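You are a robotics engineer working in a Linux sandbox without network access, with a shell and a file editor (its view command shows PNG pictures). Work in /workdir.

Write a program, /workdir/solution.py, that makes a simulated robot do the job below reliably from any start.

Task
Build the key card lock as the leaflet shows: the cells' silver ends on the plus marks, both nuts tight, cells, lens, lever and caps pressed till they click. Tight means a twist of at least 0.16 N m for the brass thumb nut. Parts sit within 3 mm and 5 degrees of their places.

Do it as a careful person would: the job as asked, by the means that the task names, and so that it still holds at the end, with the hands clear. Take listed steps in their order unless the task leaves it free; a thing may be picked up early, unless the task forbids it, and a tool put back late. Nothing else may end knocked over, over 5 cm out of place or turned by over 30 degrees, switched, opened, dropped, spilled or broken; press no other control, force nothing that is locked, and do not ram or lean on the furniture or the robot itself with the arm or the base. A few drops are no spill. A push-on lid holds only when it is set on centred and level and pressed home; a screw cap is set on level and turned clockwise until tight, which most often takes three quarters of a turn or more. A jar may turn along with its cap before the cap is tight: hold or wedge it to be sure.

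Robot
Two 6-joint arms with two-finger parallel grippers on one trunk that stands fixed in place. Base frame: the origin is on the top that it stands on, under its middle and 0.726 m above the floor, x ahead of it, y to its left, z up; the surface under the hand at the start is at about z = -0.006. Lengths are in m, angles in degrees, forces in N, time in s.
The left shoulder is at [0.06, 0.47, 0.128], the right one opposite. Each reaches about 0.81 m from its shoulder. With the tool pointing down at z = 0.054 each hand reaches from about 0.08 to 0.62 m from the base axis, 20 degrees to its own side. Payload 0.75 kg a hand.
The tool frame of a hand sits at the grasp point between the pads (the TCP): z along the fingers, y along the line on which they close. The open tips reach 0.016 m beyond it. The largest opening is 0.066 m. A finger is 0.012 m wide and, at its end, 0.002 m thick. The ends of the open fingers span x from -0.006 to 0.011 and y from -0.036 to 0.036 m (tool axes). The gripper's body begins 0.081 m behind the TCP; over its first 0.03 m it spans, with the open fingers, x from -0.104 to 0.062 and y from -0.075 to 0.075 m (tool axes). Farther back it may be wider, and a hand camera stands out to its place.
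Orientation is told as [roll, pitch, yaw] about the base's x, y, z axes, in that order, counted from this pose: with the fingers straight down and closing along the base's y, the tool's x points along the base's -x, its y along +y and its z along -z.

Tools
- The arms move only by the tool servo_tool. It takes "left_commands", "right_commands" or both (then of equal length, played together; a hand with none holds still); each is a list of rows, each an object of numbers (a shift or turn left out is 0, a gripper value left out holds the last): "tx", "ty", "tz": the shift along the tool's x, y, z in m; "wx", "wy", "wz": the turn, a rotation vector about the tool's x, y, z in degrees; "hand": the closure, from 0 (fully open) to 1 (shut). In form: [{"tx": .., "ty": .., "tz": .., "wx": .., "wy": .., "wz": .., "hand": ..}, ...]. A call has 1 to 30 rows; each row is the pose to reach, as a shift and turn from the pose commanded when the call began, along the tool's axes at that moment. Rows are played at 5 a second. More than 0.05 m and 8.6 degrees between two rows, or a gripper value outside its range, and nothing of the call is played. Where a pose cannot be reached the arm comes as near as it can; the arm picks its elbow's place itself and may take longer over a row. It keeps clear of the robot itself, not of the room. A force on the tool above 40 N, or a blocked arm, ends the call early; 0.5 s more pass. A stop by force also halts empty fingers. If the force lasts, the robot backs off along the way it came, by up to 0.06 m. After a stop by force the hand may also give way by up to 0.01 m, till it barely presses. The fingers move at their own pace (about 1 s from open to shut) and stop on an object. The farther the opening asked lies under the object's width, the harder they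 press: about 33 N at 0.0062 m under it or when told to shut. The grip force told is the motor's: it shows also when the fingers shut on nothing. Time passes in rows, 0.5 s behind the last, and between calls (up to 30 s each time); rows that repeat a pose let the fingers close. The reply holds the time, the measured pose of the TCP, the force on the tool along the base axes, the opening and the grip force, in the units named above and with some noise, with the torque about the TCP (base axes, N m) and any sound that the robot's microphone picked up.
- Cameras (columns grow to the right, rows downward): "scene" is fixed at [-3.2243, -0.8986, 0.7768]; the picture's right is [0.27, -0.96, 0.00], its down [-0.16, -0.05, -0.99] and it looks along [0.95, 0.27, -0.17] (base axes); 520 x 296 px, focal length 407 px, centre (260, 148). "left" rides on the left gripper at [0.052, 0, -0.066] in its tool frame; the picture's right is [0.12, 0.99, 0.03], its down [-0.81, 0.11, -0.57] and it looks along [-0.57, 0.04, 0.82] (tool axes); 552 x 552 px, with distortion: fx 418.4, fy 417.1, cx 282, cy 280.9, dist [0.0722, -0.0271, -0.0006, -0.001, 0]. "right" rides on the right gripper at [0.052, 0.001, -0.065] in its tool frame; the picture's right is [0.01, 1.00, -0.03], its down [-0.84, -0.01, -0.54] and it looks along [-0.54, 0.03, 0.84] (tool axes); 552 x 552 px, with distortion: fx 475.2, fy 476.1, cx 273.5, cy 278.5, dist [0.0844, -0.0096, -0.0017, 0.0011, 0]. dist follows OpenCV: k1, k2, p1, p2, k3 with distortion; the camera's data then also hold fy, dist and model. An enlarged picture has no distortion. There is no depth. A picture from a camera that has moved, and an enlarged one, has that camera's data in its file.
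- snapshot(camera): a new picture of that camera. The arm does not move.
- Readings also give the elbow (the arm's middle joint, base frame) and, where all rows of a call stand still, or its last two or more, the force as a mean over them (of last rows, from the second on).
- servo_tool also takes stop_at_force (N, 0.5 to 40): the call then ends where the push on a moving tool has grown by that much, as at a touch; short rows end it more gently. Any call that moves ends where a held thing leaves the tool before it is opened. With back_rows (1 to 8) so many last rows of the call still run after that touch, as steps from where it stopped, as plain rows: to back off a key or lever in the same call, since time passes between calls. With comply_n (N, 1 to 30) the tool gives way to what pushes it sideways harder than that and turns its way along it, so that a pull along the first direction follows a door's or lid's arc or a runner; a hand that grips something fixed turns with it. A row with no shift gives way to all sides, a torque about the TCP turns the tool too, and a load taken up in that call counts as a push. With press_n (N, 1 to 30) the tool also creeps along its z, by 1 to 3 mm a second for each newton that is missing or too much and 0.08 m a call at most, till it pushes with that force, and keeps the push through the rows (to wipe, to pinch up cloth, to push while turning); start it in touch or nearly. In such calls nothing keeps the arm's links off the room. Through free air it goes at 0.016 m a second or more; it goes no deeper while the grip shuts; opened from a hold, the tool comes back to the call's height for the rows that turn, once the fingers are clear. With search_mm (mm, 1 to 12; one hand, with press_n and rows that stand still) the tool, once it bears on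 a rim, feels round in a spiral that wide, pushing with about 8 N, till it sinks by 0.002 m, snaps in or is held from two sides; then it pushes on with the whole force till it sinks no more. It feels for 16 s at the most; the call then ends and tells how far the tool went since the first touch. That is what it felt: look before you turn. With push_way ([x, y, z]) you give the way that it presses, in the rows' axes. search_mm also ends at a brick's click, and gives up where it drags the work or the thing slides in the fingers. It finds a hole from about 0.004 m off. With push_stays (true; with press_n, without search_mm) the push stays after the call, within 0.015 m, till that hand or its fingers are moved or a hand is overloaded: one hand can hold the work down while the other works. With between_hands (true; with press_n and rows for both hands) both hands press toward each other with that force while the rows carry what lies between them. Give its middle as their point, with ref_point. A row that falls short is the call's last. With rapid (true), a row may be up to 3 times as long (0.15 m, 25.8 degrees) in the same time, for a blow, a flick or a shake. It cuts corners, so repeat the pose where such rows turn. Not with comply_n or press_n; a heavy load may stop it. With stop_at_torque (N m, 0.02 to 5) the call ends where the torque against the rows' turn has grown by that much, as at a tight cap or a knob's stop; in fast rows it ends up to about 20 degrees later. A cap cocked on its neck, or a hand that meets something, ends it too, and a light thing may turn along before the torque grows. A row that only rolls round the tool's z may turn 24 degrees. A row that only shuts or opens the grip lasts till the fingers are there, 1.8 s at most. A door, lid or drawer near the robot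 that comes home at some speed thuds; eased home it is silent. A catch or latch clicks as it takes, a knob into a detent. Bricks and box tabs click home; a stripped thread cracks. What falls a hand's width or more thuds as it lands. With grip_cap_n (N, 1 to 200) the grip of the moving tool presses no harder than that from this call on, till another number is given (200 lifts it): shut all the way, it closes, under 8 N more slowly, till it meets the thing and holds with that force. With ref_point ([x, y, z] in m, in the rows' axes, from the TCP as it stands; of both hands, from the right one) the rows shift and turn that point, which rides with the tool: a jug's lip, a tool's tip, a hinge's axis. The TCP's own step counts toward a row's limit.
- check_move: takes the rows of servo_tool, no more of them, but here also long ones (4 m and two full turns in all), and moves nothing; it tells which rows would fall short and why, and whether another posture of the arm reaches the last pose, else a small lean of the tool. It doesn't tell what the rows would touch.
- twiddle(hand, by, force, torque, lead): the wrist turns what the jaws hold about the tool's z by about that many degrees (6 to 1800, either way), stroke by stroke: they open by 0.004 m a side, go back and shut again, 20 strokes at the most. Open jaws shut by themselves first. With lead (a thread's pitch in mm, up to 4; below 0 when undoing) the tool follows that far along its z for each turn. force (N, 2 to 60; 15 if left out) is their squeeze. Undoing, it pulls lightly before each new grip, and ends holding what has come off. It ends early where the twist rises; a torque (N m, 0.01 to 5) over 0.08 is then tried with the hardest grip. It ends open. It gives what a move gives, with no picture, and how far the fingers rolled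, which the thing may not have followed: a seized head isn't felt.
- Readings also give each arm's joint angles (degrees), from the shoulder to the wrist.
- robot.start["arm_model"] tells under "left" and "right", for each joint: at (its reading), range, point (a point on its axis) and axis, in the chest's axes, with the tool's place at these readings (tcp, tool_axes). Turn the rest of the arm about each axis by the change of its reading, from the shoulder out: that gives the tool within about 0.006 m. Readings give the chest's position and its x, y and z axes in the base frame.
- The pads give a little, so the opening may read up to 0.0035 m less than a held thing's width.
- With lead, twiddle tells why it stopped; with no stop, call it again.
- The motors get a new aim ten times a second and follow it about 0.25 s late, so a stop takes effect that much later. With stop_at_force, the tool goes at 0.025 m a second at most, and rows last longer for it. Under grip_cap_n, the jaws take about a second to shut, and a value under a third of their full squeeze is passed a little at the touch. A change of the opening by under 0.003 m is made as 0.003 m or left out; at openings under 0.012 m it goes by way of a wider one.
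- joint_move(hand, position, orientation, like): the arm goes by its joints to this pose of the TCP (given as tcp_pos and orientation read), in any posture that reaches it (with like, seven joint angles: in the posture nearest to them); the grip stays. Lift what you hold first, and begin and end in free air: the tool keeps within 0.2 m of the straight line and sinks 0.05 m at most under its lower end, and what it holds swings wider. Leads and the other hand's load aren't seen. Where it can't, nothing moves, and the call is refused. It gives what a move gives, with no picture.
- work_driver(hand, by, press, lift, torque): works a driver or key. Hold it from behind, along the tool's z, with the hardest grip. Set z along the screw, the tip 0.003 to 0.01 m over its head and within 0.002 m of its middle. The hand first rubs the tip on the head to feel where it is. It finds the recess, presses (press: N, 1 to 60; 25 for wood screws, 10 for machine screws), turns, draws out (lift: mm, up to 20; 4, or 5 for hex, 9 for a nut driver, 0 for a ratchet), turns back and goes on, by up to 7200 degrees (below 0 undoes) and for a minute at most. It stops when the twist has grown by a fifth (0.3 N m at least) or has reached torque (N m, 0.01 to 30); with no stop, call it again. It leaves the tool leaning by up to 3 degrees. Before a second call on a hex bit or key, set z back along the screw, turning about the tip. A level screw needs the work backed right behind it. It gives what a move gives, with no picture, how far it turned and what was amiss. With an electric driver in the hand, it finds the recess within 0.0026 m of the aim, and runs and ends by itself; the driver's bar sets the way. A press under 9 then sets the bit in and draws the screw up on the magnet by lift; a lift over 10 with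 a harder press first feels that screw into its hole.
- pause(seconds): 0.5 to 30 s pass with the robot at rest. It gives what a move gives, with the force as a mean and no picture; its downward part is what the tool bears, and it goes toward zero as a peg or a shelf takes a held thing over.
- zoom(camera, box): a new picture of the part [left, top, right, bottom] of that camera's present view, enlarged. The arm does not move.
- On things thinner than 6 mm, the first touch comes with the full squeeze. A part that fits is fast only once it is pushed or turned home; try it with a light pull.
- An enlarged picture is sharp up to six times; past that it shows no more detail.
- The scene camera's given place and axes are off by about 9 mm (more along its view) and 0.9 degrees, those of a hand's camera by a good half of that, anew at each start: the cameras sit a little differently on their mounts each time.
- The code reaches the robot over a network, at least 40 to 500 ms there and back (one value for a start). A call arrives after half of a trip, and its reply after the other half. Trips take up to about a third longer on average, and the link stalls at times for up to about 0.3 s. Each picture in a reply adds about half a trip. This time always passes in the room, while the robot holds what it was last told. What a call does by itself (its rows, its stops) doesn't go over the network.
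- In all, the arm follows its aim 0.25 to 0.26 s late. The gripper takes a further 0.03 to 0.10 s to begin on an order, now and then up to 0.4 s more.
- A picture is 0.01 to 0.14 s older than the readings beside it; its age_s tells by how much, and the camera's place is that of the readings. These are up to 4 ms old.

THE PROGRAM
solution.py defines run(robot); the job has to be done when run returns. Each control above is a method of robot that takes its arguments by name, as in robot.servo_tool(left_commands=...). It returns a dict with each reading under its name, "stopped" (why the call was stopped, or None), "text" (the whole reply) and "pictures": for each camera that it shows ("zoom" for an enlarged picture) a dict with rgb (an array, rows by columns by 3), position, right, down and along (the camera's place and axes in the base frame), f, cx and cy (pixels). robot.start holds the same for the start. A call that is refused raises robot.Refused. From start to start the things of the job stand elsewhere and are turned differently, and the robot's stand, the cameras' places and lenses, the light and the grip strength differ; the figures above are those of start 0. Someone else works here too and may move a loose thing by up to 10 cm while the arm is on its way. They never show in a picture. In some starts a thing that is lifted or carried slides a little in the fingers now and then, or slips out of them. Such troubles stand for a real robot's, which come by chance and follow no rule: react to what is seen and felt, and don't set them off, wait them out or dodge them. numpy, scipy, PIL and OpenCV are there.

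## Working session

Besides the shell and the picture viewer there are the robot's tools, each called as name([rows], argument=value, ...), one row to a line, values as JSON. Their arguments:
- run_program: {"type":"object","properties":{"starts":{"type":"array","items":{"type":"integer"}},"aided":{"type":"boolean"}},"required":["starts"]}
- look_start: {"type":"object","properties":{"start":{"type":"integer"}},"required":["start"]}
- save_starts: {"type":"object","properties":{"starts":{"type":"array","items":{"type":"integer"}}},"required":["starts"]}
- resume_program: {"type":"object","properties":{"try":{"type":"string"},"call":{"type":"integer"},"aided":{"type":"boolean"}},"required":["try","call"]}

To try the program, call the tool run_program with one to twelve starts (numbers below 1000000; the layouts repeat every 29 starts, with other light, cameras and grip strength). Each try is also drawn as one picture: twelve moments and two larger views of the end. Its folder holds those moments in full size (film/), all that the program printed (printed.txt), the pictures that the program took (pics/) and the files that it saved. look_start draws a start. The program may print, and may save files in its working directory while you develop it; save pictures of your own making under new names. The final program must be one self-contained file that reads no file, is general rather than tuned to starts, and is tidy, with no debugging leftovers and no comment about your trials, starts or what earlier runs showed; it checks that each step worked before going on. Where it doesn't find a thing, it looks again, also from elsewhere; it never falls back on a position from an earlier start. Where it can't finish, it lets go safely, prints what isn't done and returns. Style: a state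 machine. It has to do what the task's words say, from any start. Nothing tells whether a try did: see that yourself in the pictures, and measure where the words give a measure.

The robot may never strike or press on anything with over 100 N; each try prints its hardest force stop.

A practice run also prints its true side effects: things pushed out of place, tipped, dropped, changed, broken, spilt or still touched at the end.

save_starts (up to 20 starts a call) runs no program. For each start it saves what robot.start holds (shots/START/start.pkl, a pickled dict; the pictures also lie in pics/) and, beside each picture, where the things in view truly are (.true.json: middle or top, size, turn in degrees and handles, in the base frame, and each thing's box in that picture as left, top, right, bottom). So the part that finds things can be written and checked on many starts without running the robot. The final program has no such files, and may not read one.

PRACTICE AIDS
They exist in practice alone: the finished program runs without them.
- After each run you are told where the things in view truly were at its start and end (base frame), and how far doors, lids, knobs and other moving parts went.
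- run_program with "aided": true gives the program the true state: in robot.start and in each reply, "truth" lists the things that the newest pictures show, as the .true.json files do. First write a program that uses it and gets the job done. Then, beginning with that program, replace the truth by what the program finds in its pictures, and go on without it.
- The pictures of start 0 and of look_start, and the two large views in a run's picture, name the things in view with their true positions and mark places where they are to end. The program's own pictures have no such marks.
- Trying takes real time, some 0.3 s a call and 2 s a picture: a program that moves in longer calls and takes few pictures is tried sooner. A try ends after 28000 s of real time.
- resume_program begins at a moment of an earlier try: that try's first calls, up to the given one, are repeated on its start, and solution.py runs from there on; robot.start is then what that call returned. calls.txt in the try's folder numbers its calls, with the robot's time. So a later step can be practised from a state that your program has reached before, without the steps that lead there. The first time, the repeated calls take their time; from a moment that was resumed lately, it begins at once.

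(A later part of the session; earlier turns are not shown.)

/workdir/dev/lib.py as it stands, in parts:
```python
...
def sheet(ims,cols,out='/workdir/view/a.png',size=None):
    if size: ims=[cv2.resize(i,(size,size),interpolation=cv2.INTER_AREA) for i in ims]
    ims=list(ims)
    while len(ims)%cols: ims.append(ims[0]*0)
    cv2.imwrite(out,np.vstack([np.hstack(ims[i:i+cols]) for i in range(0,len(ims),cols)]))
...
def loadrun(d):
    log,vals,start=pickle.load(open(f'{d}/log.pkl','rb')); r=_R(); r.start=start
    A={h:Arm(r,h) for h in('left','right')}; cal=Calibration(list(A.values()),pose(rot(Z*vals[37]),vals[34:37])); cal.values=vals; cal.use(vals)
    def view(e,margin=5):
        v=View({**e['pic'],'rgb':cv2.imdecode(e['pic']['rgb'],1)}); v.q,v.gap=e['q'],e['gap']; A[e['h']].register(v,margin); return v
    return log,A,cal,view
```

```bash
cd /workdir; cat src/50_arm.py src/60_calibration.py
```

```text
# ---------------------------------------------------------------- arms

DOWN = np.diag([-1.0, 1.0, -1.0])
UPPER_ARM, FOREARM, HAND = np.array([59.55, 0.0, 300.0]), 300.0, 199.74
FLANGE = np.array([[0.0, 0.0, 1.0], [0.0, 1.0, 0.0], [-1.0, 0.0, 0.0]])
JOINT_RANGE = np.array([[-172, -100, 6, -170, 8, -171], [172, 68, 174, 170, 123, 171]]) * DEG
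WIDEST = 66.0
TIP, PAD = np.array([3.5, 0.0, 14.5]), np.array([2.5, 0.0, 10.0])
COMPLIANCE = np.array([0.42, 0.17, 0.2, 0.75, 0.4, 2.0]) * DEG
SHOULDER, WRIST = np.eye(6)[1], np.array([0, 0, 0, 1, 1, 1])


class Setback(Exception):
    """A step went otherwise than planned."""


def finger_shape(gap):
    """The outlines of both fingers in the tool's frame."""
    s = Shape()
    for k in (-1, 1):
        y = k * gap / 2
        s.line((-0.5, y, 14.45), (8.3, y, 14.45)).line((-1.85, y + 0.1 * k, 13.45), (-15.8, y + 3.95 * k, -27.55))
        s.line((9.5, y, 13.45), (14.4, y + 15.5 * k, -15.55))
    return s


def finger_hull(gap, side):
    """The corners of one finger in the tool's frame."""
    corners = np.array([(-1.5, 0, 14.5), (9.4, 0, 14.5), (-22, 5.5, -46), (13, 5.5, -46), (19.5, 33, -46), (-22, 33, -46)])
    return (corners + (0, gap / 2, 0)) * (1, side, 1)


@functools.cache
def hand_balls(gap):
    """Balls (x, y, z, radius) in the tool's frame that fill the fingers, the gripper and its cameras."""
    balls = []
    for h in (0, 2.5, 5, 8, 12, 16, 21, 27, 34, 42, 52, 64, 78):
        for x in np.linspace(-1.5 - 0.4 * h, 9.4 + 0.2 * h, 4):
            for y in np.linspace(0, min(1.5 + 0.45 * h, 24), 2 + (h > 20)) + gap / 2:
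                balls += [(x, side * y, 14.5 - h, 0.07 * h) for side in (-1, 1)]
    balls += [(x, y, -97, 21) for x in (-12, 12) for y in range(-64, 65, 16)]
    balls += [(52, 0, -70, 13), (48, 0, -95, 20), (-65, 0, -140, 24)]
    balls += [(x, y, -130, 27) for x in (-90, -108) for y in (-10, 10)]
    return np.array(balls + [(0, 0, z, 45) for z in (-135, -170, -205)])


def hand_shape():
    s = Shape().box(-30, 25, -58, 58, -85, 15, "").box(-25, 65, -76, 76, -115, -60, "")
    return s.box(-130, 40, -38, 38, -240, -100, "")


def tool_pose(point, yaw, pitch=0.0, roll=0.0):
    return pose(rot(Z * yaw) @ rot(Y * pitch) @ rot(X * roll) @ DOWN, point)


class Arm:
    """One arm: its kinematics, what it was found to be off by, and motion against its joints' friction."""

    def __init__(self, robot, name):
        self.robot, self.name = robot, name
        self.side = 1 if name == "left" else -1
        start = robot.start
        self.shoulder = 1e3 * np.add(start["arm_model"][name]["point"][1], (0, 0, start["chest position"][2]))
        self.errors = np.zeros(17)
        self.given_mount = np.eye(4)
        self.take(start)
        self.aim = self.q
        self.in_step = False
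        self.sounds = ""
        picture = start["pictures"][name]
        axes = Rotation.from_matrix(np.transpose([picture[k] for k in ("right", "down", "along")])).as_matrix()
        self.given_mount = inv(self.tool) @ pose(axes, 1e3 * np.array(picture["position"]))

    # Kinematics.

    def chain(self, q):
        """The tool's pose and the joints' axes and places, by the arm's drawing."""
        R, point, axes, points = np.eye(3), self.shoulder, [], []
        links = ((Z, 0 * X), (Y, UPPER_ARM), (Y, FOREARM * X), (X, 0 * X), (Y, 0 * X), (X, HAND * X))
        for angle, (axis, link) in zip(q - (0, 0, np.pi / 2, 0, 0, 0), links):
            axes.append(R @ axis)
            points.append(point)
            R = R @ rot(axis * angle)
            point = point + R @ link
        return pose(R @ FLANGE, point), np.array(axes), np.array(points)

    def solve(self, T):
        """The joint angles for a pose by the arm's drawing, or None beyond its reach."""
        wrist = T[:3, 3] - HAND * T[:3, 2] - self.shoulder
        far, upper = norm(wrist), norm(UPPER_ARM)
        if not 60 < far < upper + FOREARM:
            return None
        crank = np.arctan2(UPPER_ARM[0], UPPER_ARM[2])
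        q0 = np.arctan2(wrist[1], wrist[0])
        q1 = (np.arctan2(norm(wrist[:2]), wrist[2]) - crank
              - np.arccos((upper ** 2 + far ** 2 - FOREARM ** 2) / (2 * upper * far)))
        q2 = np.pi + crank - np.arccos((upper ** 2 + FOREARM ** 2 - far ** 2) / (2 * upper * FOREARM))
        M = (rot(Z * q0) @ rot(Y * (q1 + q2 - np.pi / 2))).T @ T[:3, :3] @ FLANGE.T
        return np.array([q0, q1, q2, np.arctan2(M[1, 0], -M[2, 0]), np.arccos(np.clip(M[0, 0], -1, 1)),
                         np.arctan2(M[0, 1], M[0, 2])])

    def loads(self, q):
        """The torque of the arm's weight on each joint, in N m."""
        T, axes, points = self.chain(q)
        masses = ((2, 0.8, 0.3 * points[1] + 0.7 * points[2]), (3, 0.7, (points[2] + points[3]) / 2),
                  (6, 0.9, points[3] + T[:3, :3] @ (-10, 0, 90)))
        torque = np.zeros(6)
        for joints, mass, centre in masses:
            lever = (centre - points)[:joints]
            torque[:joints] += 9.81e-3 * mass * (lever[:, 0] * axes[:joints, 1] - lever[:, 1] * axes[:joints, 0])
        return torque

    def deflection(self, q):
        """What the true joint angles exceed their readings by."""
        return DEG * (self.errors[:6] + np.r_[0, 0, 0, self.errors[15:], 0] * self.loads(q))

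    def true_pose(self, q):
        return shift(*self.errors[12:15]) @ self.chain(q + self.deflection(q))[0]

    def joints_for(self, T):
        """The readings at which the tool truly has this pose, or None where it cannot."""
        q = self.solve(shift(*-self.errors[12:15]) @ T)
        if q is None:
            return None
        q = q - self.deflection(q - DEG * self.errors[:6])
        return q if np.all((JOINT_RANGE[0] < q) & (q < JOINT_RANGE[1])) else None

    @property
    def mount(self):
        return self.given_mount @ step(self.errors[6:12] * spread(1, 1, 1, 1))

    @property
    def tool(self):
        return self.true_pose(self.q)

    @property
    def camera(self):
        return self.tool @ self.mount

    def gaze(self, point, distance, yaw, pitch=0.0, roll=0.0):
        """The tool's pose from which the camera has the point in its picture, just clear of the fingers."""
        T = tool_pose(point, yaw, pitch, roll)
        return T @ shift(*-apply(self.mount, (0, -0.12 * distance, distance)))

    def balls(self, q, gap):
        """Balls that fill the hand and the forearm at these readings."""
        T, _, points = self.chain(q + DEG * self.errors[:6])
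        hand = hand_balls(round(gap))
        forearm = np.linspace(points[2], points[3], 7)
        return np.r_[np.c_[apply(T, hand[:, :3]), hand[:, 3]], np.c_[forearm, np.full(7, 40)]]

    def levers(self, q, point):
        """How each joint shifts and turns a point of the tool."""
        T, axes, points = self.chain(q + DEG * self.errors[:6])
        return np.c_[np.cross(axes, apply(T, point) - points), axes]

    def bearing(self, point):
        return np.arctan2(point[1] - self.shoulder[1], point[0] - self.shoulder[0])

    # Readings and commands.

    def take(self, reply):
        """Notes a reply's readings; the joint angles and the tool's pose are blended, as each is rounded."""
        self.reply = reply
        self.gap = 1e3 * reply[f"{self.name}_finger_gap"]
        self.force = np.array(reply[f"{self.name}_ft_force"])
        q = np.delete(reply[f"{self.name}_joint angles"], 2) * DEG * (-self.side, 1, 1, -self.side, 1, -self.side)
        T, axes, points = self.chain(q)
        R = Rotation.from_euler("xyz", reply[f"{self.name}_orientation"], degrees=True).as_matrix() @ DOWN
        J = np.c_[np.cross(axes, T[:3, 3] - points) / 0.2, axes / (0.05 * DEG)].T
        miss = np.r_[(1e3 * np.array(reply[f"{self.name}_tcp_pos"]) - T[:3, 3]) / 0.2,
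                     rotvec(R @ T[:3, :3].T) / (0.05 * DEG)]
        self.q = q + np.linalg.solve(J.T @ J + np.eye(6) / (0.04 * DEG) ** 2, J.T @ miss)
        return reply

    def settle(self, reply, aim):
        """Notes the outcome of a motion. After a stop the motors' aim is no longer known."""
        self.take(reply)
        self.sounds += reply["text"]
        trouble = reply["stopped"] or ("out of reach" in reply["text"] and "out of reach")
        self.aim = self.q if trouble or aim is None else aim
        self.in_step &= not trouble and aim is not None
        if trouble and aim is not None:
            raise Setback(f"the {self.name} arm stopped: {trouble}")

    def play(self, aims, gap=None):
        """Sends the motors through these joint angles, five a second."""
        path, last = [], self.aim
        for aim in aims:
            move = twist_of(inv(self.chain(last)[0]) @ self.chain(aim)[0])
            path += list(np.linspace(last, aim, 2 + int(max(norm(move[:3]) / 42, norm(move[3:]) / (7.5 * DEG))))[1:])
            last = aim
        for start in range(0, len(path), 30):
            back, rows = inv(self.chain(self.aim)[0]), []
            for aim in path[start:start + 30]:
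                move = twist_of(back @ self.chain(aim)[0]) / spread(1e3, 1e3, 1, 1)
                rows.append(dict(zip(("tx", "ty", "tz", "wx", "wy", "wz"), move.tolist())))
                if gap is not None:
                    rows[-1]["hand"] = float(np.clip(1 - gap / WIDEST, 0, 1))
            self.settle(self.robot.servo_tool(**{f"{self.name}_commands": rows}), aim)

    def fingers(self, gap):
        self.play([self.aim] * 3, gap)

    def lag(self, q, way):
        """What the readings exceed the aim by, once the joints have moved in these directions (-1 to 1)."""
        load = self.loads(q)
        sag = np.array([0, 0.17, 0.1, 0.34, 0.46, 0]) * load + 0.11 * SHOULDER
        friction = np.array([0.24, 0.64 + 0.07 * abs(load[1]), 0.54, 0.24, 0.3, 0.28])
        return DEG * (sag - np.clip(way, -1, 1) * friction)

    # Motions.

    def swing(self, q):
        """Goes by the joints to these readings, which also makes the motors' aim known."""
        aim = q - self.lag(q, (q - self.q) / (0.2 * DEG))
        T = self.chain(aim)[0]
        like = np.insert(aim / DEG * (-self.side, 1, 1, -self.side, 1, -self.side), 2, 0)
        angles = Rotation.from_matrix(T[:3, :3] @ DOWN).as_euler("xyz", degrees=True)
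        reply = self.robot.joint_move(hand=self.name, position=(T[:3, 3] / 1e3).tolist(),
                                      orientation=angles.tolist(), like=like.tolist())
        self.in_step = True
        self.settle(reply, aim)

    def reach(self, T):
        q = self.joints_for(T)
        if q is None:
            raise Setback(f"a pose is beyond the {self.name} arm's reach")
        return q

    def glide(self, *poses, pace=12.0, gap=None):
        """Moves the tool along straight lines through the poses, by about pace mm a row."""
        path, last = [self.q], self.tool
        for T in poses:
            move = twist_of(inv(last) @ T)
            count = 2 + int(max(norm(move[:3]), 150 * norm(move[3:])) / pace)
            path += [self.reach(last @ step(move * np.sin(a) ** 2)) for a in np.linspace(0, np.pi / 2, count + 1)[1:]]
            last = T
        ways = [(path[min(k + 1, len(path) - 1)] - path[max(k - 3, 0)]) / (0.2 * DEG) for k in range(1, len(path))]
        self.play([q - self.lag(q, way) for q, way in zip(path[1:], ways)], gap)

    def rise(self, height):
        """Lifts the tool straight up, as far as the arm reaches."""
        for part in (1, 0.75, 0.5, 0.25):
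            T = shift(z=part * height) @ self.tool
            q = self.joints_for(T)
            if q is not None and q[2] > 17 * DEG:
                return self.glide(T)

    def landing(self, point, height):
        """The readings at which a point of the tool gets to this height by the shoulder alone."""
        q = self.q
        for _ in range(2):
            q = q + SHOULDER * (height - apply(self.true_pose(q), point)[2]) / self.levers(q, point)[1, 2]
        return q

    def trim(self, T, point, tolerance=0.35, yaw_tolerance=0.5 * DEG, tries=5):
        """Sets the wrist so that the shoulder alone will bring a point of the tool to where it is at the pose T.

        The joints stick, so each one that is off is shaken into place with a fading swing."""
        goal, bias = apply(T, point), np.zeros(6)
        for _ in range(tries):
            q = self.landing(point, goal[2])
            there = self.true_pose(q)
            miss = np.r_[(goal - apply(there, point))[:2], rotvec(T @ inv(there))[2]]
            change = np.r_[0, 0, 0, np.linalg.solve(self.levers(q, point)[3:, [0, 1, 5]].T, miss)]
            off = np.abs(change) > np.r_[np.full(5, tolerance / HAND), yaw_tolerance]
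            note("   trim", miss / (1, 1, DEG))
            if not off.any():
                return
            q = self.q + change
            aim = np.where(off, q - self.lag(q, 0) + bias, self.aim)
            self.play([aim + off * k * DEG for k in (1.1, -0.9, 0.7, -0.55, 0.4, -0.2, 0)])
            bias += 0.5 * off * (q - self.q)

    def land(self, point, height, force=0.0):
        """Lowers a point of the tool by the shoulder alone, while friction keeps the other joints in place."""
        q = self.landing(point, height)
        aim = q - self.lag(q, 1) - COMPLIANCE * self.levers(q, point)[:, 2] * force / 1e3
        self.play(np.linspace(self.aim, np.where(SHOULDER, aim, self.aim), 5)[1:])

    def bear(self, T, point, force, shake=()):
        """Goes to the pose T and pushes straight down at a point of the tool, then shakes the joints by these angles."""
        q = self.reach(T)
        torque = -self.levers(q, point)[:, 2] * force / 1e3
        aim = q + COMPLIANCE * torque - self.lag(q, (q - self.q) / (0.3 * DEG) + torque)
        self.play([*np.linspace(self.aim, aim, 4)[1:], *(aim + angles for angles in shake), aim])

    def relax(self):
        self.play(np.linspace(self.aim, self.q - self.lag(self.q, -0.4 * SHOULDER), 4)[1:])

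    # The camera.

    def look(self):
        """A new picture, with the fingers masked and the camera's true pose attached."""
        view = View(self.robot.snapshot(camera=self.name)["pictures"][self.name])
        view.q, view.gap = self.q, self.gap
        self.register(view)
        return view

    def register(self, view, margin=5):
        view.camera = self.true_pose(view.q) @ self.mount
        view.blocked[:] = 0
        view._responses.clear()
        for side in (-1, 1):
            hull = finger_hull(view.gap, side)
            points = apply(inv(self.mount), np.linspace(hull[[0, 1, 1, 0]], hull[2:], 8).reshape(-1, 3))
            outline = cv2.convexHull(np.clip(view.project(points), -5e3, 5e3).astype(np.int32))
            cv2.fillConvexPoly(view.blocked, outline, 1)
            cv2.polylines(view.blocked, [outline], True, 1, 2 * margin)


# ---------------------------------------------------------------- calibration

class Calibration:
    """Finds both arms' errors, the lock's pose and the kit's size from sightings of the lock and the fingers."""

    ARM_MEAN = np.r_[np.zeros(15), -0.6, -0.5]
    ARM_SPREAD = np.r_[1.5, 0.6, 0.6, 3, 3, 3, 4, 4, 12, 0.6, 0.6, 0.6, 0.7, 0.7, 0.7, 0.4, 0.4]

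    def __init__(self, arms, lock):
        self.arms = arms
        self.mean = np.r_[self.ARM_MEAN, self.ARM_MEAN, lock[:3, 3], yaw_of(lock), 0.97]
        self.spread = np.r_[self.ARM_SPREAD, self.ARM_SPREAD, 50, 50, 10, 0.2, 0.05]
        self.values = self.mean.copy()
        self.sightings = []
        self.use(self.values)

    def use(self, values):
        self.arms[0].errors, self.arms[1].errors = values[:17], values[17:34]
        self.lock, self.scale = pose(rot(Z * values[37]), values[34:37]), values[38]

    def add(self, arm, fit, q=None):
        """Adds a sighting of the lock's nominal shape from the joint angles q, or without them one of the fingers."""
        covariance = np.linalg.inv(fit.information / 4 + 1e-4 * np.eye(6))
        if q is not None:
            lever = adjoint(inv(fit.T))
            covariance += lever @ np.diag(spread(0.3, 0.3, 0.12, 0.12) ** 2) @ lever.T
        self.sightings.append((arm, q, fit.T, np.linalg.cholesky(np.linalg.inv(covariance)).T))
        self.refine()

    def miss(self, arm, q, seen, weight):
        if q is None:
            return weight @ twist_of(inv(arm.mount @ seen))
        T = inv(arm.true_pose(q) @ arm.mount) @ self.lock
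        T[:3, 3] /= self.scale
        return weight @ twist_of(inv(seen) @ T)

    def refine(self):
        A, b = np.eye(len(self.values)), (self.mean - self.values) / self.spread
        misses = [self.miss(*sighting) for sighting in self.sightings]
        for sighting, miss in zip(self.sightings, misses):
            J, start = np.zeros((6, len(b))), 17 * self.arms.index(sighting[0])
            for k in itertools.chain(range(start, start + 17), range(34, 39)):
                self.use(self.values + 1e-3 * self.spread * (np.arange(len(b)) == k))
                J[:, k] = 1e3 * (self.miss(*sighting) - miss)
            trust = 1 if sighting is self.sightings[-1] else 1 / (1 + miss @ miss / 40)
            A, b = A + trust * J.T @ J, b - trust * J.T @ miss
        self.values = self.values + self.spread * np.linalg.solve(A, b)
        self.use(self.values)
```

```bash
cd /workdir; cat src/65_scene.py dev/lib.py dev/t_scan.py dev/collect13.py
```

```text
# ---------------------------------------------------------------- the scene

GLARE = np.array([0.15, -0.1])
PLAUSIBLE = 0.42
WORK_AREA = np.array([[-130, -680], [730, 680]])


@dataclass(eq=False)
class Thing:
    """Something loose, with a score and a pose for each kind that it may be, and the distance it was judged from."""
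    T: np.ndarray
    kind: Kind = None
    guesses: dict = field(default_factory=dict)
    distance: float = 0.0

    @property
    def place(self):
        return self.T[:3, 3]


class Scene:
    """What is known of the table and of everything on it."""

    def __init__(self, lock, scale, bay_turns):
        self.lock, self.scale = lock, scale
        self.table = lock[2, 3] + TABLE_Z * scale
        self.body = lock_shape(bay_turns).scaled(scale)
        self.kit = make_kit(scale)
        self.seats = make_seats(self.kit, scale, bay_turns)
        self.fixtures = [(stand_shape(), shift(z=self.table))]
        self.cartons, self.hands, self.things = [], [], []

    def assembly(self):
        """The lock and the parts in it, as (shape, pose) pairs."""
        return [(self.body, self.lock)] + [(seat.kind.shape, self.lock @ seat.found)
                                           for seat in self.seats if seat.found is not None]

    def solids(self, without=None):
        loose = [(thing.kind.shape, thing.T) for thing in self.things if thing is not without]
        return self.fixtures + self.cartons + self.hands + self.assembly() + loose

    def near(self, points, reach, without=None):
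        """The solids that may lie within reach of the points, each with the points in its frame and a mask of them."""
        for shape, T in self.solids(without):
            local, (low, high) = apply(inv(T), points), shape.bounds
            close = np.maximum(low - local, local - high).max(1) < reach
            if close.any():
                yield shape, T, local, close

    def clearance(self, balls, without=None, enough=40.0):
        """How far the balls keep from everything but the table."""
        least = enough
        for shape, _, local, close in self.near(balls[:, :3], balls[:, 3] + enough, without):
            least = min(least, (shape.distance(local[close]) - balls[close, 3]).min())
        return least

    def screens(self, view, point, reach, without=None):
        """The solids that may hide something within reach of the point."""
        return [found[:2] for found in self.near(np.linspace(point, view.camera[:3, 3], 20), reach, without)]

    # Recognising things.

    def off_colour(self, view, kind, T):
        """A penalty for a colour that neither is the kind's nor comes from glare on it."""
        a = np.linspace(0, TURN, 60)
        around = T[:3, 3] + np.c_[np.cos(a), np.sin(a), 0 * a] * np.tile([35, 50, 70], 20)[:, None]
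        table = view.colours(around[view.sees(around)])
        if len(table) < 4:
            return 0.3
        blue = table[:, 1] - table[:, 0]
        own = view.colours(apply(T, kind.shape.core if kind.patch is None else kind.patch))
        colour = np.median(own, 0) - np.median(table[blue >= np.median(blue)], 0)
        hue, seen = kind.colour[:2] - GLARE, colour[:2] - GLARE
        strength = np.clip(seen @ hue / (hue @ hue + 1e-6), 0.45, 1.25)
        brighter = colour[2] - kind.colour[2]
        miss = (norm(seen - strength * hue) / (0.06 + 0.08 * norm(hue))) ** 2 + (brighter / (0.5 if brighter > 0 else 0.3)) ** 2
        return min(0.02 * miss, 0.35)

    def spun(self, view, kind, T, sigma, screens):
        """The score and pose of a part, after trying all its turns about the vertical."""
        turns = [turn(Z * a, T[:3, 3]) @ T for a in np.arange(0, kind.period or TURN, 10 * DEG)]
        ranked = sorted(((view.agreement(kind.shape, T), T) for T in turns), key=first)[-2:]
        tried = [view.track(kind.shape, T, level(T), sigma, screens) for _, T in ranked]
        return max(((score - self.off_colour(view, kind, T), T) for score, T in tried), key=first)

    def judge(self, view, point, kinds, without=None):
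        """The score and pose of each kind, as it would lie near this point of the table."""
        reach = 24 * view.focal[0] / norm(point - view.camera[:3, 3])
        screens, sigma, found = self.screens(view, point, 25, without), spread(5, 1.5, 0.5, 10), {}
        for kind in kinds:
            turning = kind.period or TURN * (kind.axis[2] == 0) or 1e-3
            yaws = np.arange(0, turning, (8 if kind.name == "lever" else 18) * DEG)
            poses = [pose(rot(Z * yaw), (*point[:2], self.table)) @ rest for yaw in yaws for rest in kind.rests]
            score, T = view.find(kind.shape, poses, reach, sigma)
            found[kind] = score + 0.65 - kind.clarity, T
        bar, guesses = max(map(first, found.values())) - 0.25, {}
        for kind, (score, T) in found.items():
            if score > max(bar, 0.3) and view.sees(apply(T, kind.shape.core), screens).mean() > 0.6:
                if len(kind.rests) == 1 and (kind.period or kind.axis[2] == 0):
                    score, T = self.spun(view, kind, T, sigma, screens)
                else:
                    score, T = view.track(kind.shape, T, level(T), sigma, screens)
                    score -= self.off_colour(view, kind, T)
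                guesses[kind] = score + 0.65 - kind.clarity, T
        return {kind: guess for kind, guess in guesses.items() if guess[0] > PLAUSIBLE}

    def spots(self, view):
        """Places on the table where the picture has edges of all directions that nothing known accounts for."""
        cell = 6
        pixels = np.dstack(np.meshgrid(*(np.arange(cell // 2, size, cell) for size in (view.width, view.height))))
        rays, eye = view.rays(pixels) @ view.camera[:3, :3].T, view.camera[:3, 3]
        points = eye + rays * (self.table + 6 - eye[2]) / np.minimum(rays[..., 2:], -0.05)
        free = np.all((WORK_AREA[0] < points[..., :2]) & (points[..., :2] < WORK_AREA[1]), -1)
        free &= norm(points - eye, axis=-1) < min(520, 2.1 * (eye[2] - self.table))
        free[free] = view.sees(points[free] - 5 * Z, self.solids(), grow=5)
        energy = view.tensor[..., :1] + view.tensor[..., 2:]
        sharp = cv2.resize(view.tensor * energy / (energy ** 2 + (3 * view.faint) ** 4), free.shape[::-1],
                           interpolation=cv2.INTER_AREA) * free[..., None]
        blur = 8 * view.focal[0] / (eye[2] - self.table) / cell
        xx, xy, yy = np.moveaxis(cv2.GaussianBlur(sharp, (0, 0), blur), -1, 0)
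        corner = blur * (xx + yy - np.hypot(xx - yy, 2 * xy))
        peak = (corner == cv2.dilate(corner, np.ones((int(3 * blur) | 1,) * 2))) & (corner > 0.03) & free
        return points[peak][np.argsort(-corner[peak])][:14]

    def wanted(self):
        """The kinds of the things that should lie on the table, each as often as it is there."""
        return [seat.kind for seat in self.seats if seat.found is None] + [self.kit["holder"]]

    def scan(self, view, focus=None):
        """Brings the loose things up to date with a picture; the thing in focus is judged afresh."""
        kinds, eye = [kind for kind in dict.fromkeys(self.wanted()) if kind.rests], view.camera[:3, 3]
        for thing in [thing for thing in self.things if thing.kind.rests]:
            shape, screens = thing.kind.shape, self.screens(view, thing.place, 40, thing)
            distance, in_sight = norm(thing.place - eye), view.sees(apply(thing.T, shape.core), screens).mean()
            if thing is not focus:
                if distance > 480 or in_sight < 0.95 or not view.sees(apply(thing.T, shape.corners)).all():
                    continue
                score, T = view.track(shape, thing.T, level(thing.T), spread(3, 1, 0.5, 5), screens, 8)
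                sure = thing.guesses[thing.kind][0] > 0.58 and len(thing.guesses) == 1
                if score > thing.kind.clarity - 0.25 and (sure or distance > 0.8 * thing.distance):
                    continue
            self.things.remove(thing)
            guesses = self.judge(view, self.anchor(thing), kinds)
            if guesses:
                thing.guesses, thing.distance = guesses, distance
                self.add(thing)
        for point in self.spots(view):
            if view.sees(point[None], self.solids(), grow=6)[0]:
                guesses = self.judge(view, point, kinds)
                if guesses:
                    self.add(Thing(shift(*point), None, guesses, norm(point - eye)))
        self.name_things()
        self.find_spindle(view)

    @staticmethod
    def anchor(thing):
        return apply(thing.T, 18 * Z * (thing.kind.name == "lever"))

    def add(self, thing):
        thing.kind = max(thing.guesses, key=lambda kind: thing.guesses[kind][0])
        thing.T = thing.guesses[thing.kind][1]
        self.things.append(thing)

    def name_things(self):
        """Shares the wanted kinds out among the things, so that they fit best."""
        wanted = self.wanted()
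        gain = np.array([[thing.guesses[kind][0] - PLAUSIBLE if kind in thing.guesses else 0 for kind in wanted]
                         for thing in self.things]).reshape(-1, len(wanted))
        for row, column in zip(*linear_sum_assignment(gain, maximize=True)):
            if gain[row, column] > 0:
                thing = self.things[row]
                thing.kind, thing.T = wanted[column], thing.guesses[wanted[column]][1]

    def named(self, name):
        return sorted((thing for thing in self.things if thing.kind.name == name), key=lambda t: -t.guesses[t.kind][0])

    def put(self, kind, score, T, distance):
        """Notes where the only thing of its kind is."""
        thing = next(iter(self.named(kind.name)), None)
        if thing is None:
            self.things.append(thing := Thing(T, kind))
        thing.T, thing.guesses, thing.distance = T, {kind: (score, T)}, distance

    def find_spindle(self, view):
        kind = self.kit["spindle"]
        for holder in self.named("holder")[:kind in self.wanted()]:
            T, distance = shift(*holder.place + 4 * self.scale * Z), norm(holder.place - view.camera[:3, 3])
            known = [thing for thing in self.named("spindle") if norm(thing.place - T[:3, 3]) < 8]
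            if view.sees(apply(T, kind.shape.corners)).all() and distance < max([250] + [t.distance for t in known] or [1e3]) + 1e3 * (not known):
                screens, sigma = [(holder.kind.shape, holder.T)], spread(0.7, 1, 1.5, 10)
                tried = [view.track(kind.shape, T @ turn(Z * a * DEG), T, sigma, screens) for a in range(0, 90, 15)]
                score, T = max(tried, key=first)
                if score > 0.3:
                    self.put(kind, score + 0.1, T, distance)

    def find_cover(self, view, near, reach):
        kind = self.kit["cover"]
        poses = [pose(rot(Z * (yaw_of(near) + a * DEG)), (*near[:2, 3], self.table)) for a in range(-39, 40, 3)]
        _, T = view.find(kind.shape, poses, reach, spread(20, 2, 0.5, 5), self.assembly()[:1], cell=8, keep=4)
        tried = []
        for T in (T, T @ turn(Z * np.pi)):
            tried.append(view.track(kind.shape, T, T, spread(3, 1, 0.4, 2), self.assembly()[:1]))
        score, T = max(tried, key=first)
        note("cover", [t[0] for t in tried])
        if score > 0.45 and view.sees(apply(T, kind.shape.core)).mean() > 0.6:
            self.put(kind, score, T, 0.0)
            return True
        return False

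    def find_leaflet(self, view):
        best = (0.0,)
        poses = [self.lock @ pose(rot(Z * a * DEG), (0, 225, TABLE_Z * self.scale)) for a in range(-27, 28, 3)]
        for size in (0.95, 0.99, 1.03, 1.07, 1.11):
            shape = leaflet_shape().scaled(size)
            best = max(best, (*view.find(shape, poses, 130, spread(30, 3, 1, 5), cell=8, keep=2), shape), key=first)
        score, T, shape = best
        note("leaflet", score, T[:3, 3])
        if score > 0.4:
            self.fixtures.append((shape, T))
        return score > 0.4

    def find_cartons(self, views):
        """Boxes round the wide brown patches that the views agree on at a carton's height."""
        cell, top = 4, self.table + 60
        x, y = (np.arange(low, high + 60, cell) for low, high in (WORK_AREA + [[280, -60], [0, 0]]).T)
        points = np.stack(np.meshgrid(x, y, [top]), -1).reshape(-1, 3)
        seen, brown = np.zeros((2, len(points)))
        for view in views:
            shown = view.sees(points, self.fixtures)
            red, blue, _ = view.colours(points[shown]).T
            seen[shown] += 1
            brown[shown] += red - blue > 0.38
        mask = (brown > 0.7 * seen).reshape(len(y), len(x)).astype(np.uint8)
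        mask = cv2.morphologyEx(mask, cv2.MORPH_OPEN, cv2.getStructuringElement(cv2.MORPH_ELLIPSE, (21, 21)))
        self.cartons = []
        for outline in cv2.findContours(mask, cv2.RETR_EXTERNAL, cv2.CHAIN_APPROX_SIMPLE)[0]:
            (u, v), sides, angle = cv2.minAreaRect(outline)
            a, b = np.array(sides) * cell / 2 + 3
            self.cartons.append((Shape().box(-a, a, -b, b, -60, 7),
                                 pose(rot(Z * angle * DEG), (x[0] + cell * u, y[0] + cell * v, top))))


import glob,sys,pickle,time,json,os
def note(*a): pass
for _f in sorted(glob.glob('/workdir/src/*.py')):
    exec(compile(open(_f).read(),_f,'exec'))
np.set_printoptions(precision=2,suppress=True,linewidth=200)
def campose(p):
    u,_,v=np.linalg.svd(np.array([p['right'],p['down'],p['along']]).T); return pose(u@v,np.array(p['position'])*1e3)
def draw(v,items,zoom=1,label='',crop=None):
    im=cv2.resize(v.rgb[...,::-1],None,fx=zoom,fy=zoom,interpolation=cv2.INTER_CUBIC)
    for it,col in zip(items,itertools.cycle([(0,255,0),(255,0,255),(0,255,255),(255,255,0)])):
        _,P=v.edges(*it)
        for u,w in (v.project(apply(it[1],P))+.5)*zoom: im[int(w),int(u)]=col
    if crop is not None:
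        u,w,r=crop; im=cv2.getRectSubPix(im,(int(2*r*zoom),)*2,(float(round(u*zoom))+.5,float(round(w*zoom))+.5))
    im=np.ascontiguousarray(im[::-1,::-1]); cv2.putText(im,label,(3,14),0,.5,(0,255,255),1)
    return im
def sheet(ims,cols,out='/workdir/view/a.png',size=None):
    if size: ims=[cv2.resize(i,(size,size),interpolation=cv2.INTER_AREA) for i in ims]
    ims=list(ims)
    while len(ims)%cols: ims.append(ims[0]*0)
    cv2.imwrite(out,np.vstack([np.hstack(ims[i:i+cols]) for i in range(0,len(ims),cols)]))
def bundle(build,par,obs,fixed=(),radii=(8,6,4,3,3),psig=1.5,verbose=True):
    """obs: list of dict(v=View,T=pose,sigma=,prior=). Refines par in place."""
    names=[n for n in par if n not in fixed]; p0=dict(par)
    for radius in radii:
        S=build(par); Ss=[]
        for n in names:
            for e in (1e-4,-1e-4):
                s=build({**par,n:par[n]+e})
                if len(s.points)==len(S.points): break
            Ss.append((s,e))
        D=[]
        for o in obs:
            v=o['v'] if 'v' in o else View(o['pic']); T=o['T']
            if 'mask' in o: v.blocked=o['mask']
            idx,P=v.edges(S,T)
            if len(idx)<12: continue
            px,nn=v.normals(T,P,S.tangents[idx]); wh,st=v.peaks(px,nn,radius); J=v.jacobian(T,P,nn); eye=inv(T)[:3,3]
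            K=np.array([np.sum((s.outline(eye)[idx]-P)/e*J[:,:3],1) for s,e in Ss]).T
            D.append([o,wh,st,J,K,np.zeros(6)])
        dp=np.zeros(len(names))
        for width in np.geomspace(radius/2,max(radius/6,.7),6):
            H=np.eye(len(names))/psig**2; g=-np.array([par[n]-p0[n] for n in names])/psig**2; keep=[]
            for d in D:
                o,wh,st,J,K,m=d
                vote=st*np.exp(-.5*((wh-(J@m+K@dp)[:,None])/width)**2); tot=vote.sum(1); tg=(vote*wh).sum(1)/(tot+1e-9); w=tot/(tot+.3)/(1+width)**2
                o['score']=vote.max(1).mean()
                W=np.diag(o['sigma']**-2.); A=np.linalg.inv((J.T*w)@J+W); B=(J.T*w)@K; a=J.T@(w*tg)-W@twist_of(inv(o.get('prior',o['T']))@o['T'])
                H+=(K.T*w)@K-B.T@A@B; g+=K.T@(w*tg)-B.T@A@a; keep.append((A,B,a))
            dp=np.linalg.solve(H,g)
            for d,(A,B,a) in zip(D,keep): d[5]=A@(a-B@dp)
        for d in D: d[0]['T']=d[0]['T']@step(d[5])
        for n,x in zip(names,dp): par[n]+=x
    sd=dict(zip(names,np.sqrt(np.diag(np.linalg.inv(H)))))
    if verbose: print('score %.3f'%np.mean([o.get('score',0) for o in obs]),', '.join(f"{n}={par[n]:.2f}"+('?' if sd.get(n,0)>.15 else '') for n in par))
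class _R: pass
def loadrun(d):
    log,vals,start=pickle.load(open(f'{d}/log.pkl','rb')); r=_R(); r.start=start
    A={h:Arm(r,h) for h in('left','right')}; cal=Calibration(list(A.values()),pose(rot(Z*vals[37]),vals[34:37])); cal.values=vals; cal.use(vals)
    def view(e,margin=5):
        v=View({**e['pic'],'rgb':cv2.imdecode(e['pic']['rgb'],1)}); v.q,v.gap=e['q'],e['gap']; A[e['h']].register(v,margin); return v
    return log,A,cal,view
from lib import *
N={'orange lock cell':'cell','lever hub':'hub','lock motor':'motor','circuit board':'board','spring ring':'spring ring','reader coil':'coil','key cylinder':'key cylinder','wooden spindle holder':'holder','brass thumb nut':'nut','door lever':'lever','keyhole cap':'keyhole cap','reader lens':'lens','lever cap':'lever cap','lock cover':'cover','square spindle':'spindle'}
cv2.setNumThreads(1)
for d in sys.argv[1:]:
    if not os.path.exists(d+'/log.pkl'): continue
    log,A,cal,view=loadrun(d); t0=time.process_time(); sc=Scene(cal.lock,cal.scale,[0]*4)
    V=[view(e) for e in log if e['tag']=='survey']; Lf=[view(e) for e in log if e['tag']=='leaflet']; Ov=[view(e) for e in log if e['tag']=='over']
    ok=any(sc.find_leaflet(v) for v in Lf),any(sc.find_cover(v,cal.lock@shift(y=140),130) for v in Ov+Lf)
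    sc.find_cartons(V); t1=time.process_time()
    for v in V: sc.scan(v)
    TT={(t['name'],*t['centre']):t for e in log for t in e['truth']}; left=list(sc.things); msg=[]
    for t in TT.values():
        c=np.array(t['centre'])*1e3
        if 'carton' in t['name']:
            S,T=min(sc.cartons,key=lambda x:norm(x[1][:2,3]-c[:2])); msg.append(f"carton {norm(T[:2,3]-c[:2]):.0f} {(np.sort(2*S.bounds[1][:2])-np.array(t['size'][:2])*1e3).round()}")
        if t['name'] not in N: continue
        m=[x for x in left if norm(apply(x.T,np.mean(x.kind.shape.bounds,0))-c)<16 and x.kind.name==N[t['name']]]
        if m: left.remove(m[0])
        else: msg.append(f"MISS {t['name']} {c}")
    print(d[-7:],ok,len(sc.cartons),'%.0f+%.0fs'%(t1-t0,time.process_time()-t1),*msg,'| extra',[(x.kind.name,round(float(x.guesses[x.kind][0]),2),x.place[:2].round().tolist()) for x in left],flush=True)
exec(open('/workdir/dev/lib.py').read())
cv2.setNumThreads(1)
def run(robot):
    t0=time.time(); log=[]; moves=[]; trims=[]; out=open('log.txt','w')
    def P(*a): print(*a,file=out,flush=True)
    A=[Arm(robot,h) for h in('left','right')]; S=body_shape()
    for x,y in BAYS: S.join(bay_shape(),shift(x,y))
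    def park(a): a.swing(a.solve(tool_pose((230,a.side*450,250),0)))
    def look(a,tag,margin=5):
        r=robot.snapshot(camera=a.name); v=View(r['pictures'][a.name]); v.q,v.gap=a.q,a.gap; a.register(v,margin)
        p=dict(r['pictures'][a.name]); p['rgb']=cv2.imencode('.png',v.rgb)[1]
        log.append(dict(tag=tag,h=a.name,q=a.q,gap=a.gap,pic=p,truth=r.get('truth'),qs=[b.q for b in A])); return v
    def go(a,T):
        q=a.joints_for(T)
        if q is None: return False
        try:
            q0=a.q; qc=q-np.array([0,1,.4,0,0,0])*DEG; ok=a.swing(qc); moves.append((a.name,q0,qc,a.q,a.force)); return ok
        except robot.Refused as e: P('refused',e); return False
    for a in A: park(a)
    cal=None
    for a in A:
        s=a.side
        go(a,a.gaze((270,20,0),440,0,22*DEG,-s*24*DEG)); v=look(a,'over',25); t=time.process_time()
        c=[]
        for z in (5,25,45):
            c+=v.search(S,[inv(v.camera)@pose(rot(Z*y*DEG),(270,20,z)) for y in range(-126,-53,3)],200,8,4,most=400)
        fs=sorted((v.fit(S,v.slid(T,o),spread(20,20,4,5),16) for _,T,o in c),key=lambda f:-f.score); f=fs[0]
        B=v.camera@f.T; P(a.name,'over',np.array([f.score for f in fs]),B[:3,3],time.process_time()-t)
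        if cal is None: cal=Calibration(A,pose(rot(Z*yaw_of(B)),[*B[:2,3],26]))
        cal.add(a,f,a.q); cal.refine(); log[-1]['fit']=vars(f)
        for x,d,yaw,pitch,roll in ((110,230,0,10,0),(120,170,-75,0,0),(90,200,-130,25,0),(80,160,-20,25,-20),(110,190,60,5,-15),(120,150,10,-10,10),(50,140,-30,0,0)):
            for dx in (0,30,60):
                if go(a,a.gaze(apply(cal.lock,(-s*(x+dx),0,10)),d+25,s*yaw*DEG,pitch*DEG,s*roll*DEG)): break
            else: P('none'); continue
            v=look(a,'cal',20); T=inv(v.camera)@cal.lock; T[:3,3]/=cal.scale
            c=v.search(S,[shift(0,0,z)@turn(Z*y*DEG)@T for y in(-2,0,2) for z in (-8,0,8)],60,4,3,most=300)
            f=max((v.fit(S,v.swung(T,o),spread(10,10,3,3),10) for _,T,o in c),key=lambda f:f.score)
            P('cal %.2f'%f.score,twist_of(T@inv(f.T))/spread(1,1,1,1),cal.scale); log[-1]['fit']=vars(f)
            if f.score>.3: cal.add(a,f,a.q)
        go(a,a.gaze(apply(cal.lock,(0,240,60)),520,-s*22*DEG,-15*DEG,0)); look(a,'leaflet')
        for x,y in ((40,170),(130,20),(380,60),(280,230),(530,260),(560,450),(380,560),(330,400),(150,290)):
            p=np.array([x,s*y,0]); b=a.bearing(p)
            if any(go(a,a.gaze(p,d,b+dy*DEG,pitch*DEG)) for d in (370,320) for dy in (0,s*60,-s*60,s*110) for pitch in (14,5,22,-5)): look(a,'survey')
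            else: P('no survey',x,y)
        go(a,tool_pose((330,s*330,200),0))
        for gap in (45,18):
            a.play([a.command],gap); v=look(a,'fingers'); v.blocked[:]=0; F=finger_shape(a.gap); T=inv(a.mount)
            c=v.search(F,[shift(0,0,z)@T for z in (-6,-3,0,3,6)],30,4,4)
            f=max((v.fit(F,shift(*(o/v.focal*85))@T,spread(4,4,1,1),10) for _,T,o in c),key=lambda f:f.score)
            P('fing %.2f'%f.score,twist_of(inv(a.given_mount)@inv(f.T))/spread(1,1,1,1),a.errors[6:12]); log[-1]['fit']=vars(f); cal.add(a,f)
        a.play([a.command],66); park(a)
    cal.refine(); P(cal.values[:17],'\n',cal.values[17:34],'\n',cal.values[34:],cal.scale); P(np.array([norm(cal.miss(*s)) for s in cal.sightings]))
    a=A[1]; rng=np.random.default_rng(1); SS=S.scaled(cal.scale); B=cal.lock
    q0=a.joints_for(tool_pose(apply(B,(70,0,50)),0)); a.swing(q0-np.array([0,4,2,0,0,0])*DEG)
    def tr(tag,qs):
        a.play([a.chain(q)[0] for q in qs]); v=a.look(); M=v.fit(SS,inv(v.camera)@B,spread(5,5,2,2),10).T; trims.append((tag,qs[-1],a.q,inv(a.mount@M)))
    tr('0',[q0]); w=np.array([0,0,0,1,1,1])*DEG
    for tag,ks in (('W1',(1.5,1.5,0)),('W2',(1.8,1.8,1.2,.6,0)),('WD',(1.2,-1,.8,-.6,.4,-.2,0))):
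        for i in range(7): q=q0+rng.uniform(-.4,.4,6)*w; tr(tag,[q+k*w for k in ks])
    for i in range(1,5): tr('S',[q+np.array([0,.3*i,0,0,0,0])*DEG])
    go(a,tool_pose((150,-400,250),0))
    pickle.dump((moves,trims),open('moves.pkl','wb'))
    pickle.dump((log,cal.values,{k:v for k,v in robot.start.items()}),open('log.pkl','wb')); print(int(time.time()-t0),int(time.process_time()))
```

View /workdir/start0/pics/000_scene.png

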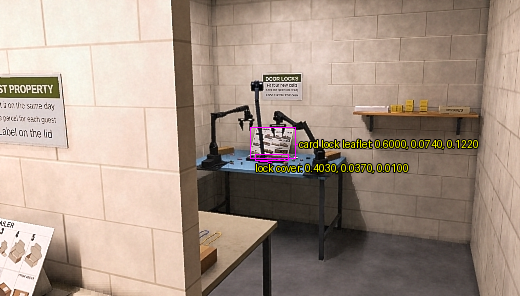

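```bash
cd /workdir; ls runs/013_start0 runs/013_start0/film runs | head -120; ls view pics shots | head -100; cat runs/013_start0/log.txt; head -30 runs/013_start0/calls.txt
```

```text
runs:
002_start1
004_start5
005_start5
006_start0
007_start18
007_start5
007_start9
008_start5
009_start0
009_start15
009_start23
010_start0
010_start15
010_start23
011_start15
011_start23
012_start0
012_start23
012_start28
013_start0
013_start1
013_start12
013_start15
013_start18
013_start2
013_start23
013_start3
013_start34
013_start35
013_start4
013_start7
014_start15
014_start23

runs/013_start0:
calls.txt
film
film.png
log.pkl
log.txt
moves.pkl
pics
printed.txt
solution.py

runs/013_start0/film:
00_0s.png
01_11s.png
02_23s.png
03_34s.png
04_45s.png
05_59s.png
06_76s.png
07_87s.png
08_98s.png
09_108s.png
10_121s.png
11_132s.png
pics:

shots:
0
1
10
11
12
13
14
15
16
17
18
19
2
20
21
22
23
24
25
26
27
28
29
3
30
31
32
33
34
35
36
37
38
39
4
5
6
7
8
9

view:
a.png
b.png
c.png
ov0.png
ov1.png
parts0.png
parts1.png
left over [0.65 0.65 0.64 0.64 0.64 0.64 0.64 0.64 0.64 0.64 0.64 0.25] [300.34  55.34 -30.57] 1.5815002679999999
cal 0.71 [-1.14 -7.98 -6.04  1.27  1.28  0.18] 0.9120142186790594
cal 0.72 [-5.44 -2.24 -1.24 -0.86 -0.25 -0.28] 0.9224670853966866
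cal 0.70 [ 1.45  2.64 -0.5   0.18 -0.09 -0.28] 0.9317346043169799
cal 0.70 [ 1.86  0.54 -0.04 -0.04 -0.37  0.09] 0.9289120293926658
cal 0.73 [-0.2  -1.13  0.38 -0.26  0.03 -0.08] 0.9326513083125133
cal 0.77 [-1.31  0.52 -0.13  0.22  0.29 -0.01] 0.9320011676567687
cal 0.77 [ 0.75 -0.56 -0.17 -0.25 -0.39 -0.07] 0.9326292290396391
fing 0.91 [ -5.1    2.16 -15.86  -0.97   0.41  -0.23] [ -4.4    2.13 -16.61  -0.84  -0.05   0.37]
fing 0.91 [ -5.08   1.62 -15.55  -1.29   0.4   -0.25] [ -4.72   2.41 -16.18  -0.82   0.21  -0.08]
right over [0.68 0.68 0.68 0.68 0.67 0.67 0.67 0.67 0.32 0.3  0.3  0.26] [270.73  98.3    6.25] 1.7039428449999994
cal 0.74 [ 3.25  1.84 -2.36 -0.01 -0.42  0.26] 0.9287446153419028
cal 0.72 [-6.45  5.1   2.28 -0.07  0.64  0.52] 0.9295604741953288
cal 0.76 [-3.22  2.56  1.07 -0.02  0.64 -0.12] 0.9299568815889939
cal 0.81 [-0.01  1.18  0.03  0.2  -0.06  0.16] 0.930355928456302
cal 0.78 [-1.38  1.12  0.22  0.36  0.12  0.1 ] 0.9301892412258673
cal 0.76 [-0.32  0.44 -0.18  0.2   0.07  0.04] 0.9302118607253089
cal 0.81 [ 0.26  0.04 -0.05 -0.09 -0.27 -0.1 ] 0.9304202583356443
fing 0.96 [ -4.37   3.67 -12.5   -0.46  -0.67   0.26] [ -5.16   3.51 -11.36  -0.28  -0.15   0.1 ]
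fing 0.89 [ -4.36   3.18 -12.27  -0.78  -0.68   0.31] [ -5.18   3.84 -12.17  -0.3   -0.2    0.23]
[  1.09  -0.23  -0.06  -2.43   2.55   5.51  -4.75   2.53 -16.44  -0.79   0.22  -0.1    0.04  -0.29   0.2   -0.71  -0.59] 
 [  1.85   0.27  -0.24  -3.74  -0.05   1.4   -5.18   3.88 -12.23  -0.3   -0.2    0.21  -0.04   0.29  -0.2   -0.57  -0.52] 
 [280.94  54.89  26.98  -1.68   0.93] 0.9317166662002344
[2.69 1.59 1.07 0.97 0.43 1.33 1.77 1.03 0.91 0.71 2.59 1.52 0.37 1.07 1.06 0.92 0.89 0.91 0.84 0.81]
1 1.5 s joint_move
2 4.0 s joint_move
3 5.6 s joint_move
4 5.7 s snapshot
5 8.7 s joint_move
6 8.8 s snapshot
7 10.8 s joint_move
8 10.9 s snapshot
9 12.6 s joint_move
10 12.7 s snapshot
11 14.8 s joint_move
12 14.9 s snapshot
13 17.4 s joint_move
14 17.5 s snapshot
15 19.1 s joint_move
16 19.2 s snapshot
17 20.9 s joint_move
18 21.0 s snapshot
19 23.1 s joint_move
20 23.2 s snapshot
21 25.2 s joint_move
22 25.3 s snapshot
23 27.0 s joint_move
24 27.1 s snapshot
25 28.5 s joint_move
26 28.6 s snapshot
27 30.1 s joint_move
28 30.2 s snapshot
29 31.6 s joint_move
30 31.7 s snapshot
```

```bash
cd /workdir/dev; cat > /tmp/v1.py <<'E'
from lib import *
log,A,cal,view=loadrun('../runs/013_start0')
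ims=[cv2.resize(view(e).rgb[::-1,::-1,::-1],None,fx=1.5,fy=1.5,interpolation=cv2.INTER_CUBIC) for e in log if e['tag'] in('leaflet',)]
ims+=[cv2.resize(view(e).rgb[::-1,::-1,::-1],None,fx=1.5,fy=1.5,interpolation=cv2.INTER_CUBIC) for e in log if e['tag'] in('cal',)][0::7]
sheet(ims,2)
E
PYTHONPATH=. python /tmp/v1.py
```

```text
Traceback (most recent call last):
  File "/tmp/v1.py", line 1, in <module>
    from lib import *
  File "/workdir/dev/lib.py", line 4, in <module>
    exec(compile(open(_f).read(),_f,'exec'))
    ~~~~^^^^^^^^^^^^^^^^^^^^^^^^^^^^^^^^^^^^
  File "/workdir/src/00_head.py", line 8, in <module>
    import cv2
ModuleNotFoundError: No module named 'cv2'
```

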